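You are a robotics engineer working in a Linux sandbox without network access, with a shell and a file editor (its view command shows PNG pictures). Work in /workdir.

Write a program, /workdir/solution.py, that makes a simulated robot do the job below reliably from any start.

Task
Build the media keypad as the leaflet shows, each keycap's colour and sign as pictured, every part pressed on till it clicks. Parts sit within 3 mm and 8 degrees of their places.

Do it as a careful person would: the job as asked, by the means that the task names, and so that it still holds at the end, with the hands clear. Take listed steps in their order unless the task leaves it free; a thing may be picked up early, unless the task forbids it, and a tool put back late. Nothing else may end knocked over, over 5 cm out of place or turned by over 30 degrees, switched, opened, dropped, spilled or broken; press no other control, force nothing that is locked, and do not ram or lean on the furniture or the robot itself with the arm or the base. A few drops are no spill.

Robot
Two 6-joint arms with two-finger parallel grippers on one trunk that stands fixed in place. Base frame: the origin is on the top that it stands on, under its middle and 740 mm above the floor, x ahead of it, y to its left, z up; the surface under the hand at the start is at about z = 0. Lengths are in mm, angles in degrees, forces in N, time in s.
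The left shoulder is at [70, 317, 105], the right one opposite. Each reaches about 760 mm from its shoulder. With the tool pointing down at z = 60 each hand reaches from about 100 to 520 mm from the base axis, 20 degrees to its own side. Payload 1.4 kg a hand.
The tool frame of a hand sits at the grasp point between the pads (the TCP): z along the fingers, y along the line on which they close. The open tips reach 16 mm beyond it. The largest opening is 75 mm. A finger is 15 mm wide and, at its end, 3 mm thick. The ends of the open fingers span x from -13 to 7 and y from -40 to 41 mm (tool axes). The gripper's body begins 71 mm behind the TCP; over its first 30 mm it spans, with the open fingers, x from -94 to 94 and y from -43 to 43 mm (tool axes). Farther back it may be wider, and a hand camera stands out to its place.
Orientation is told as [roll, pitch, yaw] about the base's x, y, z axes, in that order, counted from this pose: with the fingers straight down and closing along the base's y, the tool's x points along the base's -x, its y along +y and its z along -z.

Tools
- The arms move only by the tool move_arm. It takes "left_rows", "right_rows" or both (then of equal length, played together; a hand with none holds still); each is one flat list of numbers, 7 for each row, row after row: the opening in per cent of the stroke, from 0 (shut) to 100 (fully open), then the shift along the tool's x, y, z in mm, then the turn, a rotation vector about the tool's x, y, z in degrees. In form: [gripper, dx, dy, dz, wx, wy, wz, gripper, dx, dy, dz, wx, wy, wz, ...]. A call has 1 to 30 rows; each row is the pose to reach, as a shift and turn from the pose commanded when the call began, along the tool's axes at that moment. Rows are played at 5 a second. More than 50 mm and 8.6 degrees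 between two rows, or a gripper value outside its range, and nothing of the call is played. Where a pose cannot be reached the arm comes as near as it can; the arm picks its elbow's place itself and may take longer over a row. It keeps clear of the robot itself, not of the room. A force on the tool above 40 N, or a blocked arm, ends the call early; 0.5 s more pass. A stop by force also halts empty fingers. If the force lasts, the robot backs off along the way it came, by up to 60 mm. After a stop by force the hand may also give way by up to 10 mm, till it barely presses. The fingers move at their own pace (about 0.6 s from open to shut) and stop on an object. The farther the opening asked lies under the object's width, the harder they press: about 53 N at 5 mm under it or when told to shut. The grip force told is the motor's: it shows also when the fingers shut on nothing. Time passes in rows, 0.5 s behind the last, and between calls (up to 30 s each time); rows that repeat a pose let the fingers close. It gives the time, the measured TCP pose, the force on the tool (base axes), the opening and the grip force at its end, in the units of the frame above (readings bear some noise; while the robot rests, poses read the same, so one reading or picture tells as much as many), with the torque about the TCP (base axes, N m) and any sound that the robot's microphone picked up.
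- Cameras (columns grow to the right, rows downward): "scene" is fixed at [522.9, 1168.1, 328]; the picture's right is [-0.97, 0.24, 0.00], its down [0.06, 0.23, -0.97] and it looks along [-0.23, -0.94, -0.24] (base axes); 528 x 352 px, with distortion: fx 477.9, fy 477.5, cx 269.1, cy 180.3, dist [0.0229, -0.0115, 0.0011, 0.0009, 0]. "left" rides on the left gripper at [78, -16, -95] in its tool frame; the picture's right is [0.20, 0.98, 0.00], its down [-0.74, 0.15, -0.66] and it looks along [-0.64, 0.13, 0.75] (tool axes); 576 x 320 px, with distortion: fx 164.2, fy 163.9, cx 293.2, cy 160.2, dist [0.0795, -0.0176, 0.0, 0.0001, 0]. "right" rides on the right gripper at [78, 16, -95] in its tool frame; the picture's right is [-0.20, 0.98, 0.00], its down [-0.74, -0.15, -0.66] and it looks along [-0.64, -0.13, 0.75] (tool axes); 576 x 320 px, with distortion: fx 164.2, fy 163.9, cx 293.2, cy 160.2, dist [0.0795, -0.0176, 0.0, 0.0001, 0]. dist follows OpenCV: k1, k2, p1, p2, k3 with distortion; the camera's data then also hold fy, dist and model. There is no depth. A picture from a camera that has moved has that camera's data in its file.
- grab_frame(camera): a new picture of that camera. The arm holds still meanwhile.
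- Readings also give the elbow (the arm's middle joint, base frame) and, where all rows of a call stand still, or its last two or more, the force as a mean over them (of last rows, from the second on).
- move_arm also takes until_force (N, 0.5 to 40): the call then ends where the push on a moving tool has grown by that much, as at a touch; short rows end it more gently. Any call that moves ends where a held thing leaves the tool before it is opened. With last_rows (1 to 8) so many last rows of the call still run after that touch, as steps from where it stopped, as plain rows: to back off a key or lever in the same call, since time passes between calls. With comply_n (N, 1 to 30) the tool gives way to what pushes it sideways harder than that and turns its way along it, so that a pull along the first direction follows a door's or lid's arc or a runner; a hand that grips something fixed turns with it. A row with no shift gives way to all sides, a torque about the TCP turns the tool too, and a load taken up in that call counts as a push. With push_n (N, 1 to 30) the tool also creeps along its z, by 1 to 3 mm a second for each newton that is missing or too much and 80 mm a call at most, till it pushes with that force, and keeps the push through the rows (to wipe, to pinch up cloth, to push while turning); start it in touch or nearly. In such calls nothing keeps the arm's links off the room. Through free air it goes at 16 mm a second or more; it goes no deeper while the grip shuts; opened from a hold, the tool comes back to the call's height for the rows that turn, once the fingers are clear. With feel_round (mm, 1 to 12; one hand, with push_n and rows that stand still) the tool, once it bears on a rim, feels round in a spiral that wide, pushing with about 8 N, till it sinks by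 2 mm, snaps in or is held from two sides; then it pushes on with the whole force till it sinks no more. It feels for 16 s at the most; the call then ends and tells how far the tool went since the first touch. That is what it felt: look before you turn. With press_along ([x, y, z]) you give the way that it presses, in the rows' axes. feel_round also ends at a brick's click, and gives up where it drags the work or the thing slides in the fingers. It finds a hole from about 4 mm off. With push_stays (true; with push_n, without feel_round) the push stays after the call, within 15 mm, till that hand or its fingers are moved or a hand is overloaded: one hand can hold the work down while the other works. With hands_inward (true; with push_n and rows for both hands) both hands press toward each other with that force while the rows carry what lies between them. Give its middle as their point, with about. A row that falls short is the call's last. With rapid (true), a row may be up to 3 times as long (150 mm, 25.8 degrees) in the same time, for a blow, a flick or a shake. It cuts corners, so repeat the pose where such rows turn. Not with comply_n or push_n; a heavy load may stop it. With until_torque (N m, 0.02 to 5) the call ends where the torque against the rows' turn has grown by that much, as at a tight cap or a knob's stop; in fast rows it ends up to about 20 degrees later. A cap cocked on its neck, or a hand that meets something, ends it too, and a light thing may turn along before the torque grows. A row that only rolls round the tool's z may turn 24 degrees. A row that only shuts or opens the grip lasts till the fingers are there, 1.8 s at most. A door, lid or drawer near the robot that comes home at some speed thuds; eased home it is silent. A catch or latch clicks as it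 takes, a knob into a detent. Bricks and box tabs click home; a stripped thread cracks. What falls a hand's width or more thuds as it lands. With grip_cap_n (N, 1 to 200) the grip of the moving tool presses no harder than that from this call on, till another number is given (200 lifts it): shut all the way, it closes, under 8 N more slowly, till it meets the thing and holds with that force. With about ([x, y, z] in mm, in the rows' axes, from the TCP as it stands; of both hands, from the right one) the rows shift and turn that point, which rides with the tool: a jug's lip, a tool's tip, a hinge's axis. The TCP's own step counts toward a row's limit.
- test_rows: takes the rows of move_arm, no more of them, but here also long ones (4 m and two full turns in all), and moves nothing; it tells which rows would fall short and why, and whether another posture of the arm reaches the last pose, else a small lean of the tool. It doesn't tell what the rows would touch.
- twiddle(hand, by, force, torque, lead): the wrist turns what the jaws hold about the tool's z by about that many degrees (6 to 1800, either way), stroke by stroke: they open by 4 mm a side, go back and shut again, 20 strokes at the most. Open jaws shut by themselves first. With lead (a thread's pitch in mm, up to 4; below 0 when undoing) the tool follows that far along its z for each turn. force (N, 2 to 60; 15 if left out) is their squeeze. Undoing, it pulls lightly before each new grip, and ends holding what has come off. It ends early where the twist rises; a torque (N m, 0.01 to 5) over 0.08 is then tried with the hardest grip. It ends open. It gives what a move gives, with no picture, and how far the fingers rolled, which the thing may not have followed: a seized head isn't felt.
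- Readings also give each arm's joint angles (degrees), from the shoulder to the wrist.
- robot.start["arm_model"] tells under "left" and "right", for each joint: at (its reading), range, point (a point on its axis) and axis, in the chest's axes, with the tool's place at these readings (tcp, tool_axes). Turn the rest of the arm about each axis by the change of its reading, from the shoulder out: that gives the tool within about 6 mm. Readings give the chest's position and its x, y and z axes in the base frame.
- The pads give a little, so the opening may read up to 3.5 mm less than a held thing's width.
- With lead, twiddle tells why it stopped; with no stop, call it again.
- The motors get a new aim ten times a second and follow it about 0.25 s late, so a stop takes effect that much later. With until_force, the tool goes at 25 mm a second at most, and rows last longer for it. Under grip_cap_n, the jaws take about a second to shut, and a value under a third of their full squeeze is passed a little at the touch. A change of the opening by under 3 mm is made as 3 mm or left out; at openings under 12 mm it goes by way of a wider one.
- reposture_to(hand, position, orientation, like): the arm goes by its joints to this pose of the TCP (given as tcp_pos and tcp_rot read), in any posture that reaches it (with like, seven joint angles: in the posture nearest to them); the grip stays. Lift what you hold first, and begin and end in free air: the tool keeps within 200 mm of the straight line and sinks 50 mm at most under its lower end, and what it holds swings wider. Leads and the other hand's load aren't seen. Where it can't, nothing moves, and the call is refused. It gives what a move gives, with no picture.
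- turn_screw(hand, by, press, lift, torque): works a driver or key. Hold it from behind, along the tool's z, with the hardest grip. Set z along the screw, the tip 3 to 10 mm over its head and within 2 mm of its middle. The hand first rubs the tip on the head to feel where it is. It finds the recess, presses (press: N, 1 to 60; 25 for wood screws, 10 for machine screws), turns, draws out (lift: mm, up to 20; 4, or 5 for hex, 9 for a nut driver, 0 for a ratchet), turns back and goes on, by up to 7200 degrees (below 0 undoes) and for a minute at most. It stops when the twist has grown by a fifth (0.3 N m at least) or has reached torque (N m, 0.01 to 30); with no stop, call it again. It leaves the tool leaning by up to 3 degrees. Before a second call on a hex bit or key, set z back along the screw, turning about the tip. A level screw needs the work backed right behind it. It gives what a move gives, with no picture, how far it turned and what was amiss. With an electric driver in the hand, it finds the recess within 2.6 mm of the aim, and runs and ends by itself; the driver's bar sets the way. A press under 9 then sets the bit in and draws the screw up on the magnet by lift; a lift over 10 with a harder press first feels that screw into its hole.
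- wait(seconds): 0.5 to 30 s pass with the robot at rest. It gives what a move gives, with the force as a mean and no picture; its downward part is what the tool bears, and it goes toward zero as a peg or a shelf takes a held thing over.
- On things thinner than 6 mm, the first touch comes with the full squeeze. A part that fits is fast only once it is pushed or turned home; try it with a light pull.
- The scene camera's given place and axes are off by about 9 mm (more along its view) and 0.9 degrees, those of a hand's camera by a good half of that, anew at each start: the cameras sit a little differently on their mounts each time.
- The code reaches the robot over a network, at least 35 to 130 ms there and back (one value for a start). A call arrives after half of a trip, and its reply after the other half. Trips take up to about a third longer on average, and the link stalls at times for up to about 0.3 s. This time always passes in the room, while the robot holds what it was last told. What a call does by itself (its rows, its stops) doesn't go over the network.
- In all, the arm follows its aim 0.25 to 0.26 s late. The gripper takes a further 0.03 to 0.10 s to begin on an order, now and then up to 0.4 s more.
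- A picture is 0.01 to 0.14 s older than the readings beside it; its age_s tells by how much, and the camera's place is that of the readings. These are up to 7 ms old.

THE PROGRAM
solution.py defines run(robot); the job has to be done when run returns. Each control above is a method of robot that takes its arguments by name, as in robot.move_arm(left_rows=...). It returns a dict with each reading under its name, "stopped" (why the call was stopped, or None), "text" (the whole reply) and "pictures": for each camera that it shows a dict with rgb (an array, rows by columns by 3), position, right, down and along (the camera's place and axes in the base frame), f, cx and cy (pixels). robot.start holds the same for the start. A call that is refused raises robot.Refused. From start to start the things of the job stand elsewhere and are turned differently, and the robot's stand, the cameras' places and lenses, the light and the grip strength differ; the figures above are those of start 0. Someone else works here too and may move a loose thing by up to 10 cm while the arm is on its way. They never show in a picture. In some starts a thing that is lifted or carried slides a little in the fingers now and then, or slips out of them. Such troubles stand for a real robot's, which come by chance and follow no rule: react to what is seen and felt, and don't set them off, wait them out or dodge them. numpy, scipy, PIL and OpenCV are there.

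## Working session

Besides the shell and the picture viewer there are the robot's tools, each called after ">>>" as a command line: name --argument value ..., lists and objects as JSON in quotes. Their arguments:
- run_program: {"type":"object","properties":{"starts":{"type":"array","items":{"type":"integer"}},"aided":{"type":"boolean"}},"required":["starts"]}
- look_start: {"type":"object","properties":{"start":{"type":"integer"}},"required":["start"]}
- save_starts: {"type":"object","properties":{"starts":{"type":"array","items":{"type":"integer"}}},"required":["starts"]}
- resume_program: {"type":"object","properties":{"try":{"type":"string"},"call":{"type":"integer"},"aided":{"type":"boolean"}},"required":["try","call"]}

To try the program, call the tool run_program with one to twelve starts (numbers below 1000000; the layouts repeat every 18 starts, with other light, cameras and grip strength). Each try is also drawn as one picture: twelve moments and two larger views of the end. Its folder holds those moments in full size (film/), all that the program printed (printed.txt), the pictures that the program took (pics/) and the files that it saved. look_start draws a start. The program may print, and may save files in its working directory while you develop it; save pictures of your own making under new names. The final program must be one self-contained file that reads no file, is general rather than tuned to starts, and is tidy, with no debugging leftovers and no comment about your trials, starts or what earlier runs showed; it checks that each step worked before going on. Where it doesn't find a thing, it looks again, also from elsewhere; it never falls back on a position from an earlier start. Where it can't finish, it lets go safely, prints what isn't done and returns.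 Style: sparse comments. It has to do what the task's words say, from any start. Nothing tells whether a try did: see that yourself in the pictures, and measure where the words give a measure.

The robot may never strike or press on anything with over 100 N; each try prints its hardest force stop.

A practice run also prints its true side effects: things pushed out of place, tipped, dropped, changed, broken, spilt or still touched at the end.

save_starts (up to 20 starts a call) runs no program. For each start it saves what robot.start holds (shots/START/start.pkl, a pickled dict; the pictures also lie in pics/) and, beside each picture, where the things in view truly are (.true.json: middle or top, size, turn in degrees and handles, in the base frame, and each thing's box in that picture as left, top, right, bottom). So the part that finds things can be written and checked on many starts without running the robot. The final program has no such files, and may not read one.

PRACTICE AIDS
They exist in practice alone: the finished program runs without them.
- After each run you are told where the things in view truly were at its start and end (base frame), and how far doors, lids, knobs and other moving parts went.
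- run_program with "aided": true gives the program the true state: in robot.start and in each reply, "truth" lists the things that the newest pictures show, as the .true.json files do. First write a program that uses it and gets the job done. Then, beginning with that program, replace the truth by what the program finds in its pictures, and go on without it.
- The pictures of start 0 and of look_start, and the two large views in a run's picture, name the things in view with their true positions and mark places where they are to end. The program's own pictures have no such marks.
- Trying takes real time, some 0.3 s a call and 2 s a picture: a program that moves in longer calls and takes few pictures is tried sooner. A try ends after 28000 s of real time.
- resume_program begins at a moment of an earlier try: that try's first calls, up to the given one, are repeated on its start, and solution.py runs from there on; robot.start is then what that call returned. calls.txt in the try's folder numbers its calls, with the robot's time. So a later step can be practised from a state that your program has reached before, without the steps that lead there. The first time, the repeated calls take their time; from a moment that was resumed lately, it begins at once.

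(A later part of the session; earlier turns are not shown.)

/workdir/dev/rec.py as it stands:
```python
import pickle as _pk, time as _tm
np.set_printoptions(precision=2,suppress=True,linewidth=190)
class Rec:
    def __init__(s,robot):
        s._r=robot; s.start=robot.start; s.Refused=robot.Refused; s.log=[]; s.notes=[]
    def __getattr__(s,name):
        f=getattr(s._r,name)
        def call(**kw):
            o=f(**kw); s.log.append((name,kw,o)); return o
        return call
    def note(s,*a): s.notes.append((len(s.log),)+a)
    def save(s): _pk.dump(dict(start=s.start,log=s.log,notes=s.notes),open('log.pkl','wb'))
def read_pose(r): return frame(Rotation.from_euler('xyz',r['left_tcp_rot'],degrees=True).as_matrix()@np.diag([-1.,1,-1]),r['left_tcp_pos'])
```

```bash
cd /workdir; ls; wc -l src/*.py; ls runs/018_start0 runs/018_start12; cat dev/mk.sh dev/f1.py dev/f2.py dev/x0.py
```

```text
dev
pics
runs
shots
solution.py
src
start0
   92 src/a_geom.py
  135 src/b_models.py
  217 src/c_fit.py
   66 src/d_arm.py
  109 src/d_view.py
  188 src/e_hand.py
  138 src/f_kinds.py
   34 src/f_things.py
  162 src/g_room.py
  175 src/h_survey.py
  165 src/i_plan.py
  294 src/j_job.py
    4 src/z_run.py
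 1779 total
runs/018_start0:
calls.txt
film
film.png
log.pkl
out.txt
pics
printed.txt
solution.py

runs/018_start12:
calls.txt
film
film.png
log.pkl
out.txt
pics
printed.txt
solution.py
#!/bin/bash
cd /workdir; cat src/[a-y]_*.py dev/rec.py dev/x0.py dev/$1.py > solution.py; python -c "compile(open('solution.py').read(),'s','exec')"
def work(job): job.work()
def work(job):
    SITES[:]=[SITES[0],SITES[12],SITES[13]]; job.work()
_out=open('out.txt','w'); _t0=_tm.process_time(); _R=[None]
def print(*a,**k):
    _out.write('[%d] '%len(_R[0].log)+' '.join(str(x) for x in a)+'\n'); _out.flush()
def show(fit,k=3,i=0):
    p=fit.patches[i]; m,w,dr,_,_=p.compare(fit.pose)
    im=np.hstack([p.rgb,dr*(0.3+0.7*w[...,None]),128+2*m*w[...,None]]).clip(0,255).astype(np.uint8)
    return cv2.resize(im[::-1,::-1],None,fx=k,fy=k,interpolation=cv2.INTER_NEAREST)
def keep(tag,fit): _R[0].note('fit',tag,show(fit,1))
def after(cls,name):
    def deco(f):
        old=getattr(cls,name)
        def new(s,*a,**k):
            r=old(s,*a,**k); f(s,r,*a,**k); return r
        setattr(cls,name,new)
    return deco
def A(v,n=1): return '['+' '.join('%.*f'%(n,x) for x in v)+']'
def tell(near,r=35):
    for n,k,o in _R[0].log[::-1]:
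        if n=='grab_frame':
            return ' '.join('%s%s y%d t%d;'%(t['name'][:6],A(t['centre'],0),t['yaw'],t['tilt']) for t in o.get('truth',[]) if norm(np.array(t['centre'][:2])-near[:2])<r and t['name'] not in('keypad case','switch holder','keycap tray'))
@after(Gauge,'learn')
def _(s,r,name,h,v,f): print('learn',name,'mis %.0f surprise %.1f'%(f.misfit,r)); keep(name,f)
@after(Survey,'begin')
def _(s,r): print('survey',{n:A([*p[:2,3],heading(p[:3,0])],0) for n,p in s.places.items()},[(p.kind.name[:3],A(p.centre[:2],0),round(p.merit,1)) for p in s.room.parts],'cpu %d'%(_tm.process_time()-_t0))
@after(Survey,'find')
def _(s,r,name): print('found',name,A([*s.places[name][:2,3],heading(s.places[name][:3,0])],0))
_track=Survey.track
def track(s,name,view):
    old=s.places[name]; r=_track(s,name,view)
    print('   track',name,(A(offset(s.places[name],old)[[0,1,2,5]])+' mis %.0f'%s.tracked.misfit) if r else 'FAILED')
    if r: keep(name,s.tracked)
    return r
Survey.track=track
@after(Job,'examine')
def _(s,p,view,kind,near):
    if p: keep('part',p.found)
    print('  examine',p and '%s y%d t%d m%.2f fl%s lean%d moved %.1f'%(A(p.centre),heading(p.pose[:3,0]),angle(p.pose[:3,2],Z),p.merit,p.floor,p.leans,norm(p.centre-near)),tell(near,25))
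@after(Job,'approach')
def _(s,r,site): g=r[1]; print('  grasp c%.1f p%d sk%d o%.0f cov%d drop %s'%(g.cost,g.pitch,g.skew,g.opening,g.cover(),g.drop and round(g.drop,1)),'r%d'%norm((g.pose[:3,3]-s.room.arm.root)[:2]))
@after(Job,'feel')
def _(s,r,pose): print('  feel',r and round(r,1),'xy',A(offset(s.hand.pose,pose)[:2]),'F',A(s.hand.force))
@after(Job,'measure_hold')
def _(s,r,view,slack):
    f,d=r; R=view.hand[:3,:3]; keep('hold',f); print('   hold step',A(R.T@d[:3]),A(R.T@d[3:]),'at',A(s.survey.held.pose[:3,3]),'mis %.0f w %.1f'%(f.misfit,s.hand.width),'sure',s.survey.held.sure)
@after(Planner,'put_down')
def _(s,r,site,held): print('  put down at',A(r[1][:2,3],0),'tilt hand %d part %d'%(angle(r[0][:3,2],-Z),angle((r[0]@held.pose)[:3,2],Z)))
_send=Hand.send
def send(s,aims,touching=False,**k):
    r=_send(s,aims,touching,**k); J=_R[0].job; site=SITES[min(len(J.survey.seated),len(SITES)-1)]; rp=s.reply
    if rp.get('stopped') or rp.get('heard'): print('   !!',rp.get('stopped'),rp.get('heard'),'F',A(s.force),'w',s.width)
    if (touching or k.get('push_n')) and 'case' in J.survey.places:
        T=inverse(J.survey.places['case']@site.pose)@s.pose; h=J.survey.held
        if norm(T[:2,3])<15: print('   ','push %s'%k['push_n'] if k else 'down',('part '+A((T@h.pose)[:3,3])+' t%.0f'%angle((T@h.pose)[:3,2],Z)) if h else 'tip '+A(place(T,(1.85,0,16.8))-Z*site.kind.high[2]),'F',A(s.force))
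    return r
Hand.send=send
_mount=Job.mount
def mount(s,site): print('==',site.name,'t %.0f cpu %d'%(s.hand.reply.get('time',0),_tm.process_time()-_t0)); _mount(s,site)
Job.mount=mount
def run(robot):
    robot=_R[0]=Rec(robot)
    try:
        robot.job=Job(robot); work(robot.job)
    except Exception:
        import traceback; print(traceback.format_exc())
    robot.save()
```

```bash
cd /workdir; cat runs/018_start0/out.txt | cut -c1-220 | head -120; echo; cat runs/018_start0/printed.txt | head -30
```

```text
[2] found case [352 342 -35]
[2] learn case mis 8 surprise 1.5
[4] learn case mis 7 surprise 1.7
[6] learn case mis 12 surprise 1.4
[8] learn case mis 13 surprise 3.2
[10] found holder [499 474 43]
[10] learn holder mis 11 surprise 16.8
[12] learn holder mis 8 surprise 14.0
[14] learn holder mis 8 surprise 8.4
[16] found tray [163 134 51]
[16] survey {'case': '[353 350 -33]', 'holder': '[496 472 45]', 'tray': '[163 134 51]', 'leaflet': '[530 62 -131]'} [('swi', '[525 595]', np.float64(0.6)), ('swi', '[491 568]', np.float64(0.6)), ('whi', '[614 439]', np.f
[16] == switch 1 t 36 cpu 15
[19]    track holder [1.3 1.7 0.0 -0.2] mis 9
[19]   examine [495.1 568.5 8.2] y10 t0 m0.67 fl(0, False) lean0 moved 5.8 key sw[492 561 8] y102 t0;
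[23]    track holder [-0.2 -2.5 0.0 -0.4] mis 4
[23]   examine [495.2 564.8 7.9] y103 t1 m0.69 fl(0, False) lean0 moved 3.7 key sw[492 561 8] y102 t0;
[23]   grasp c3.3 p-14 sk0 o25 cov25 drop None r508
[26] switch 1: a finger met something; trying again
[30]    track holder [-2.2 -1.7 0.0 0.9] mis 7
[30]   examine [523.9 593.7 8.0] y52 t1 m0.71 fl(0, False) lean0 moved 4.2 key sw[525 589 8] y51 t0;
[30]   grasp c7.7 p28 sk0 o25 cov22 drop 2.8 r548
[38]   feel -0.7 xy [-0.9 -1.0] F [0.0 -0.4 1.9]
[45]    hold step [1.3 -0.3 -0.7] [-0.1 0.1 -0.3] at [5.6 -0.2 13.0] mis 7 w 14.5 sure True
[46]   put down at [305 506] tilt hand 27 part 0
[50]   feel 1.8 xy [0.9 2.4] F [-1.5 -0.7 7.1]
[56]   examine [311.6 512.2 8.1] y40 t0 m0.67 fl(0, False) lean0 moved 9.0 key sw[313 510 8] y39 t0;
[60]   examine [312.0 512.3 8.0] y39 t1 m0.70 fl(0, False) lean0 moved 0.5 key sw[313 510 8] y39 t0;
[60]   grasp c0.4 p0 sk0 o25 cov38 drop 4.0 r331
[63]   feel 0.3 xy [1.1 0.4] F [0.6 0.4 4.7]
[70]    hold step [0.6 -0.3 -0.2] [-0.1 2.3 0.1] at [1.6 -0.3 14.6] mis 22 w 14.5 sure True
[73]    track case [0.8 -0.7 -0.7 -0.1] mis 11
[75]    track case [-2.2 -0.1 0.6 -0.3] mis 10
[75]    hold step [0.9 0.2 -0.5] [0.3 3.3 -0.8] at [2.6 -0.1 14.1] mis 17 w 14.5 sure True
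[77]     down part [-1.5 -0.2 3.2] t0 F [1.4 -1.3 8.0]
[85]     down tip [1.1 0.5 0.9] F [-0.8 -0.7 4.5]
[86]    !! None snap F [1.3 -1.6 14.5] w 0.0
[86]     push 20 tip [0.9 0.4 -1.2] F [1.3 -1.6 14.5]
[87]     push 1 tip [0.2 -0.3 -0.0] F [-0.3 -1.1 6.4]
[88] == display t 172 cpu 58
[92]    track holder [-2.3 -3.7 0.0 -3.4] mis 17
[92]   examine [369.2 457.9 10.5] y67 t87 m0.68 fl(0, False) lean0 moved 5.3 displa[374 455 10] y66 t90;
[92]   grasp c10.1 p45 sk0 o43 cov105 drop 4.7 r340
[95]   feel 1.3 xy [0.5 -1.2] F [-2.7 0.4 5.6]
[100]    hold step [-1.2 -0.3 2.1] [1.2 1.3 -0.8] at [1.6 -0.6 18.3] mis 9 w 33.1 sure True
[101]    !! stopped in row 4 (left hand): the held thing left the tool; the commanded pose is now the measured one None F [-0.6 -0.4 -1.0] w 0.0
[101] display: it slipped out; trying again
[104]    track holder [-2.6 1.9 0.0 1.2] mis 19
[104]   examine [378.7 457.6 7.2] y43 t32 m0.58 fl(0, False) lean0 moved 11.2 displa[387 454 6] y44 t25;
[108]    track holder [3.0 1.4 0.0 2.8] mis 8
[108]   examine [386.3 454.8 5.2] y44 t22 m0.69 fl(0, False) lean0 moved 8.3 displa[387 454 6] y44 t25;
[108]   grasp c1.8 p14 sk0 o43 cov100 drop 3.1 r360
[111]   feel -0.1 xy [-0.2 -0.4] F [0.2 0.1 4.3]
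[118]    hold step [-4.5 0.1 1.6] [0.0 -7.2 -0.6] at [-2.2 -0.1 18.9] mis 13 w 33.1 sure True
[122]    track case [2.1 1.5 -1.5 0.5] mis 9
[124]    track case [-1.0 0.4 -0.2 0.1] mis 9
[124]    hold step [0.3 -0.1 0.5] [-0.4 2.2 0.2] at [-2.0 -0.1 19.4] mis 12 w 32.8 sure True
[140]     down part [-0.1 -0.0 5.9] t1 F [-0.5 1.6 3.8]
[141]    hold step [-0.0 -0.0 1.1] [-0.3 2.3 0.2] at [-2.3 -0.1 20.1] mis 11 w 32.8 sure True
[144]    track case [-1.0 -0.8 0.3 -0.5] mis 9
[144]    hold step [0.1 -0.0 -0.2] [-0.1 -0.1 -0.0] at [-2.2 -0.1 19.9] mis 10 w 32.8 sure True
[150]     down part [0.4 0.3 4.9] t1 F [0.1 0.6 5.1]
[151]    hold step [0.1 0.0 -0.1] [-0.1 0.0 -0.0] at [-2.2 -0.1 19.9] mis 10 w 32.8 sure True
[154]    track case [-0.5 0.2 0.1 -0.0] mis 9
[154]    hold step [0.1 0.0 -0.1] [-0.1 0.0 -0.0] at [-2.2 -0.1 19.9] mis 14 w 32.8 sure True
[164]     down part [2.9 1.2 5.1] t1 F [0.5 0.4 4.7]
[165]    hold step [0.1 0.0 -0.1] [-0.3 0.0 -0.1] at [-2.2 -0.1 20.0] mis 11 w 32.8 sure True
[168]    track case [-0.0 -0.2 0.2 0.0] mis 9
[168]    hold step [0.0 0.0 -0.0] [-0.2 0.2 0.0] at [-2.2 -0.1 20.1] mis 15 w 32.8 sure True
[177]     down part [1.1 1.5 3.9] t0 F [1.8 1.9 5.2]
[178]    !! None snap F [2.5 3.8 13.1] w 32.8
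[178]     push 20 part [1.4 0.4 -2.4] t2 F [2.5 3.8 13.1]
[179]     push 1 part [0.3 -0.7 -1.3] t1 F [-0.5 0.8 6.1]
[181] == knob t 314 cpu 113
[218] Stopped: no knob is to be seen.
[218] Not fitted: knob
```

```bash
cd /workdir; cat runs/018_start12/out.txt | cut -c1-200 | head -120
```

```text
[2] found case [388 298 -42]
[2] learn case mis 6 surprise 0.5
[4] learn case mis 5 surprise 1.6
[6] learn case mis 8 surprise 1.0
[8] learn case mis 7 surprise 4.4
[10] found holder [498 470 44]
[10] learn holder mis 6 surprise 5.8
[12] learn holder mis 6 surprise 1.5
[14] learn holder mis 6 surprise 2.8
[23] found tray [158 160 49]
[23] survey {'case': '[388 299 -42]', 'holder': '[493 469 -134]', 'tray': '[158 160 49]', 'leaflet': '[464 71 -126]'} [('pur', '[122 161]', np.float64(0.9)), ('kno', '[107 109]', np.float64(0.9)), ('y
[23] == switch 1 t 43 cpu 18
[30]    track holder [-0.1 4.6 0.0 -0.2] mis 7
[30]   examine [373.2 445.8 8.3] y25 t1 m0.65 fl(0, False) lean0 moved 3.2 key sw[375 443 8] y-155 t0;
[34]    track holder [-0.8 -1.1 0.0 0.3] mis 6
[34]   examine [372.6 445.1 8.2] y26 t0 m0.81 fl(0, False) lean0 moved 0.8 key sw[375 443 8] y-155 t0;
[34]   grasp c0.4 p0 sk0 o25 cov39 drop 4.5 r344
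[39]   feel 0.4 xy [-0.4 -0.4] F [0.7 1.0 4.8]
[44]    hold step [1.8 0.3 -0.1] [0.2 1.8 -0.6] at [3.6 0.3 14.7] mis 18 w 14.6 sure True
[47]    track case [1.4 0.3 -0.4 -0.1] mis 9
[49]    track case [-0.4 0.1 -0.4 -0.0] mis 9
[49]    hold step [2.6 -0.1 -1.9] [0.1 8.8 0.0] at [6.2 0.1 12.7] mis 19 w 14.6 sure True
[58]     down part [-2.4 -1.7 8.3] t0 F [-1.0 0.3 12.8]
[59]    hold step [2.2 0.1 -2.7] [-0.3 3.2 0.2] at [8.4 0.3 10.0] mis 20 w 14.6 sure True
[62]    track case [0.9 -0.8 0.1 0.1] mis 10
[62]    hold step [1.1 -0.1 -2.1] [-0.4 -2.1 -0.0] at [9.6 0.1 8.0] mis 23 w 14.6 sure True
[71]     down part [-1.7 -0.1 11.4] t0 F [-0.7 1.2 10.6]
[72]    hold step [-0.7 -0.2 0.2] [0.0 -2.7 -0.7] at [8.9 -0.1 8.2] mis 19 w 14.6 sure True
[75]    track case [-0.4 -0.6 -0.3 -0.2] mis 9
[75]    hold step [-0.7 -0.0 1.0] [0.1 0.2 -0.4] at [8.2 -0.1 9.2] mis 17 w 14.6 sure True
[84]     down part [-0.3 1.2 10.7] t0 F [-0.2 -0.2 14.6]
[85]    hold step [-0.4 -0.1 0.6] [0.2 0.1 -0.3] at [7.9 -0.2 9.8] mis 16 w 14.3 sure True
[88]    track case [0.4 1.2 0.3 0.2] mis 9
[88]    hold step [-0.0 0.0 0.1] [0.1 0.2 -0.1] at [7.8 -0.1 9.9] mis 16 w 14.3 sure True
[97]     down part [0.6 0.1 9.6] t0 F [-1.3 0.6 13.6]
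[98]    hold step [-0.1 -0.0 0.0] [0.2 -0.2 -0.3] at [7.8 -0.2 9.9] mis 15 w 14.3 sure True
[101]    track case [0.0 -0.4 -0.1 -0.2] mis 9
[101]    hold step [-0.0 -0.0 0.0] [0.2 -0.5 -0.1] at [7.8 -0.2 9.9] mis 16 w 14.3 sure True
[110]     down part [0.2 0.3 9.9] t0 F [-1.0 -0.8 13.5]
[111]    hold step [-0.0 -0.1 -0.0] [0.2 -0.2 -0.3] at [7.8 -0.2 9.8] mis 17 w 14.3 sure True
[112]   put down at [320 450] tilt hand 6 part 2
[116]   feel 3.6 xy [-1.0 0.2] F [0.6 0.3 9.3]
[122]   examine [324.4 453.2 8.2] y28 t2 m0.73 fl(0, False) lean0 moved 5.7 key sw[326 451 8] y118 t0;
[122]   grasp c0.5 p0 sk0 o25 cov38 drop 4.5 r305
[128]   feel 0.5 xy [-0.0 -1.0] F [0.4 -0.2 4.2]
[135]    hold step [0.3 0.2 -0.1] [0.0 2.2 0.1] at [3.3 0.1 14.4] mis 15 w 14.6 sure True
[139]    track case [-0.3 0.7 -0.1 0.1] mis 9
[141]    track case [-0.1 0.2 0.1 -0.0] mis 9
[141]    hold step [2.2 -0.2 -1.9] [0.3 6.3 -0.8] at [5.5 -0.1 12.5] mis 19 w 14.6 sure True
[146]     down part [0.4 -0.8 6.8] t0 F [-1.2 0.6 8.7]
[147]    hold step [3.3 -0.2 -3.1] [-0.1 6.8 -0.3] at [8.8 -0.3 9.5] mis 18 w 14.6 sure True
[148]   put down at [320 450] tilt hand 21 part 2
[152]   feel 3.2 xy [-1.3 0.7] F [-1.4 -0.7 8.7]
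[158]   examine [329.3 457.1 8.1] y27 t0 m0.75 fl(0, False) lean0 moved 11.7 key sw[331 455 8] y-152 t0;
[162]   examine [329.4 456.6 8.2] y29 t0 m0.78 fl(0, False) lean0 moved 0.5 key sw[331 455 8] y-152 t0;
[162]   grasp c0.5 p0 sk0 o25 cov39 drop 4.5 r311
[167]   feel 0.1 xy [-1.2 -0.0] F [-0.8 -0.5 4.7]
[172]    hold step [0.1 0.1 -0.1] [-0.1 2.4 0.2] at [1.9 0.1 15.5] mis 16 w 14.6 sure True
[175]    track case [-0.0 -0.4 -0.1 0.0] mis 9
[177]    track case [-0.3 -0.2 0.3 -0.1] mis 10
[177]    hold step [4.0 -0.4 -3.9] [0.5 8.3 -1.1] at [5.9 -0.3 11.6] mis 23 w 14.6 sure True
[186]     down part [-1.5 -0.9 7.5] t0 F [-1.9 1.2 12.3]
[187]    hold step [2.2 0.1 -2.9] [-0.1 1.9 0.0] at [8.1 -0.1 8.7] mis 19 w 14.6 sure True
[190]    track case [0.9 -0.1 -0.1 0.1] mis 9
[190]    hold step [-0.3 -0.2 -0.6] [0.1 -2.7 -0.8] at [7.8 -0.3 8.2] mis 17 w 14.6 sure True
[199]     down part [1.6 -0.0 11.3] t1 F [-2.1 2.0 13.8]
[200]    hold step [-0.3 -0.2 -0.4] [0.1 -2.1 -0.7] at [7.8 -0.4 8.3] mis 17 w 14.6 sure True
[203]    track case [0.0 -1.0 -0.4 -0.2] mis 9
[203]    hold step [-0.3 -0.2 -0.5] [0.2 -3.0 -0.8] at [7.8 -0.3 8.2] mis 17 w 14.6 sure True
[212]     down part [1.1 0.5 11.8] t0 F [-2.0 -0.1 14.9]
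[213]    hold step [-0.4 -0.3 -0.4] [0.2 -2.6 -0.8] at [7.7 -0.4 8.4] mis 18 w 14.6 sure True
[216]    track case [-0.1 0.3 0.1 0.1] mis 10
[216]    hold step [-0.3 -0.3 -0.6] [0.2 -2.6 -0.9] at [7.8 -0.4 8.1] mis 19 w 14.6 sure True
[225]     down part [1.5 0.8 12.1] t1 F [-1.4 -0.1 15.8]
[226]    hold step [0.4 -0.2 -1.2] [0.2 -3.2 -0.4] at [8.3 -0.6 6.9] mis 17 w 14.6 sure True
[229]    track case [-0.3 0.3 -0.2 -0.1] mis 8
[229]    hold step [1.3 -0.2 -2.8] [0.1 -3.4 -0.0] at [9.6 -0.8 4.1] mis 15 w 14.6 sure True
[238]     down part [1.6 0.5 16.6] t1 F [-1.0 -0.7 17.0]
[239]    hold step [1.8 -0.4 -3.5] [0.1 -3.7 -0.1] at [11.3 -1.2 0.6] mis 18 w 14.6 sure True
[240]   put down at [320 450] tilt hand 0 part 1
[244]   feel 4.3 xy [0.1 0.1] F [1.0 0.7 8.6]
[250]   examine [328.2 456.3 8.1] y29 t2 m0.71 fl(0, False) lean0 moved 10.5 key sw[330 453 8] y118 t0;
[254]   examine [328.0 456.1 8.2] y29 t2 m0.73 fl(0, False) lean0 moved 0.3 key sw[330 453 8] y118 t0;
[254]   grasp c0.3 p0 sk0 o25 cov38 drop 4.3 r309
[256]   feel 0.0 xy [0.8 -0.7] F [0.2 -0.8 4.9]
[263]    hold step [-0.3 -0.0 -0.1] [0.0 1.4 0.0] at [1.4 -0.1 15.4] mis 9 w 14.6 sure True
[266]    track case [0.0 0.6 0.5 0.1] mis 9
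[268]    track case [0.1 -0.3 -0.4 -0.1] mis 9
[268]    hold step [1.6 0.3 -1.8] [-0.1 3.8 0.2] at [3.0 0.2 13.6] mis 15 w 14.6 sure True
[274]     down part [0.0 -0.2 6.6] t0 F [-0.6 0.1 9.1]
[275]    hold step [4.1 -0.3 -4.1] [0.1 6.2 -0.8] at [7.1 -0.1 9.5] mis 19 w 14.6 sure True
[278]    track case [0.1 0.2 0.4 0.3] mis 9
[278]    hold step [-1.1 0.1 -0.3] [0.1 -5.2 -0.5] at [6.0 -0.0 9.2] mis 20 w 14.6 sure True
[287]     down part [2.1 0.9 10.6] t1 F [0.6 -1.5 13.9]
[288]    hold step [0.2 -0.0 -0.8] [0.0 -2.5 -0.3] at [6.3 -0.1 8.4] mis 15 w 14.6 sure True
[291]    track case [-0.3 -0.1 -0.5 -0.2] mis 9
[291]    hold step [0.8 -0.2 -1.5] [-0.2 -1.9 0.2] at [7.1 -0.3 7.0] mis 16 w 14.6 sure True
[300]     down part [1.1 1.2 12.9] t1 F [-0.4 -1.0 16.9]
[301]    hold step [1.3 -0.2 -2.6] [-0.1 -2.9 0.1] at [8.4 -0.5 4.4] mis 15 w 14.6 sure True
[304]    track case [-0.2 0.5 -0.5 0.0] mis 9
[304]    hold step [1.4 -0.3 -2.9] [-0.2 -3.3 -0.0] at [9.9 -0.8 1.5] mis 16 w 14.6 sure True
[313]     down part [-0.1 0.6 19.2] t1 F [1.3 -1.6 19.5]
[314]    hold step [1.4 -0.3 -2.5] [-0.0 -2.2 -0.3] at [11.2 -1.1 -1.0] mis 18 w 14.6 sure True
[317]    track case [0.1 0.7 -0.1 0.0] mis 9
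[317]    hold step [1.6 -0.2 -2.6] [-0.1 -0.6 -0.0] at [12.8 -1.3 -3.7] mis 16 w 14.6 sure True
[326]     down part [-1.9 0.4 24.6] t1 F [-0.1 -3.1 22.8]
[327]    hold step [0.4 -0.0 -0.6] [-0.0 0.1 -0.0] at [13.3 -1.3 -4.3] mis 17 w 14.6 sure True
[328]   put down at [320 450] tilt hand 0 part 0
[332]   feel 4.6 xy [1.7 -0.7] F [2.4 0.0 8.9]
[338]   examine [332.3 455.0 8.1] y29 t1 m0.76 fl(0, False) lean0 moved 13.4 key sw[334 453 8] y-152 t0;
[342]   examine [332.1 455.8 8.2] y29 t0 m0.77 fl(0, False) lean0 moved 0.8 key sw[334 453 8] y-152 t0;
[342]   grasp c0.3 p0 sk0 o25 cov39 drop 4.4 r313
[346]   feel 0.3 xy [0.5 0.9] F [-1.0 1.1 3.1]
[351]    hold step [1.2 0.1 -0.1] [-0.1 2.3 0.2] at [3.3 0.1 15.2] mis 18 w 14.3 sure True
[354]    track case [-0.2 -0.7 1.2 -0.1] mis 8
[356]    track case [0.5 0.2 -0.5 0.2] mis 9
[356]    hold step [2.5 -0.2 -2.4] [0.3 6.4 -0.4] at [5.8 -0.1 12.8] mis 22 w 14.3 sure True
[365]     down part [-2.6 0.4 8.5] t1 F [-1.6 0.7 9.7]
[366]    hold step [2.1 -0.2 -3.3] [0.1 -1.1 -0.3] at [7.9 -0.3 9.6] mis 19 w 14.3 sure True
[369]    track case [-0.0 -1.0 0.2 -0.2] mis 8
```

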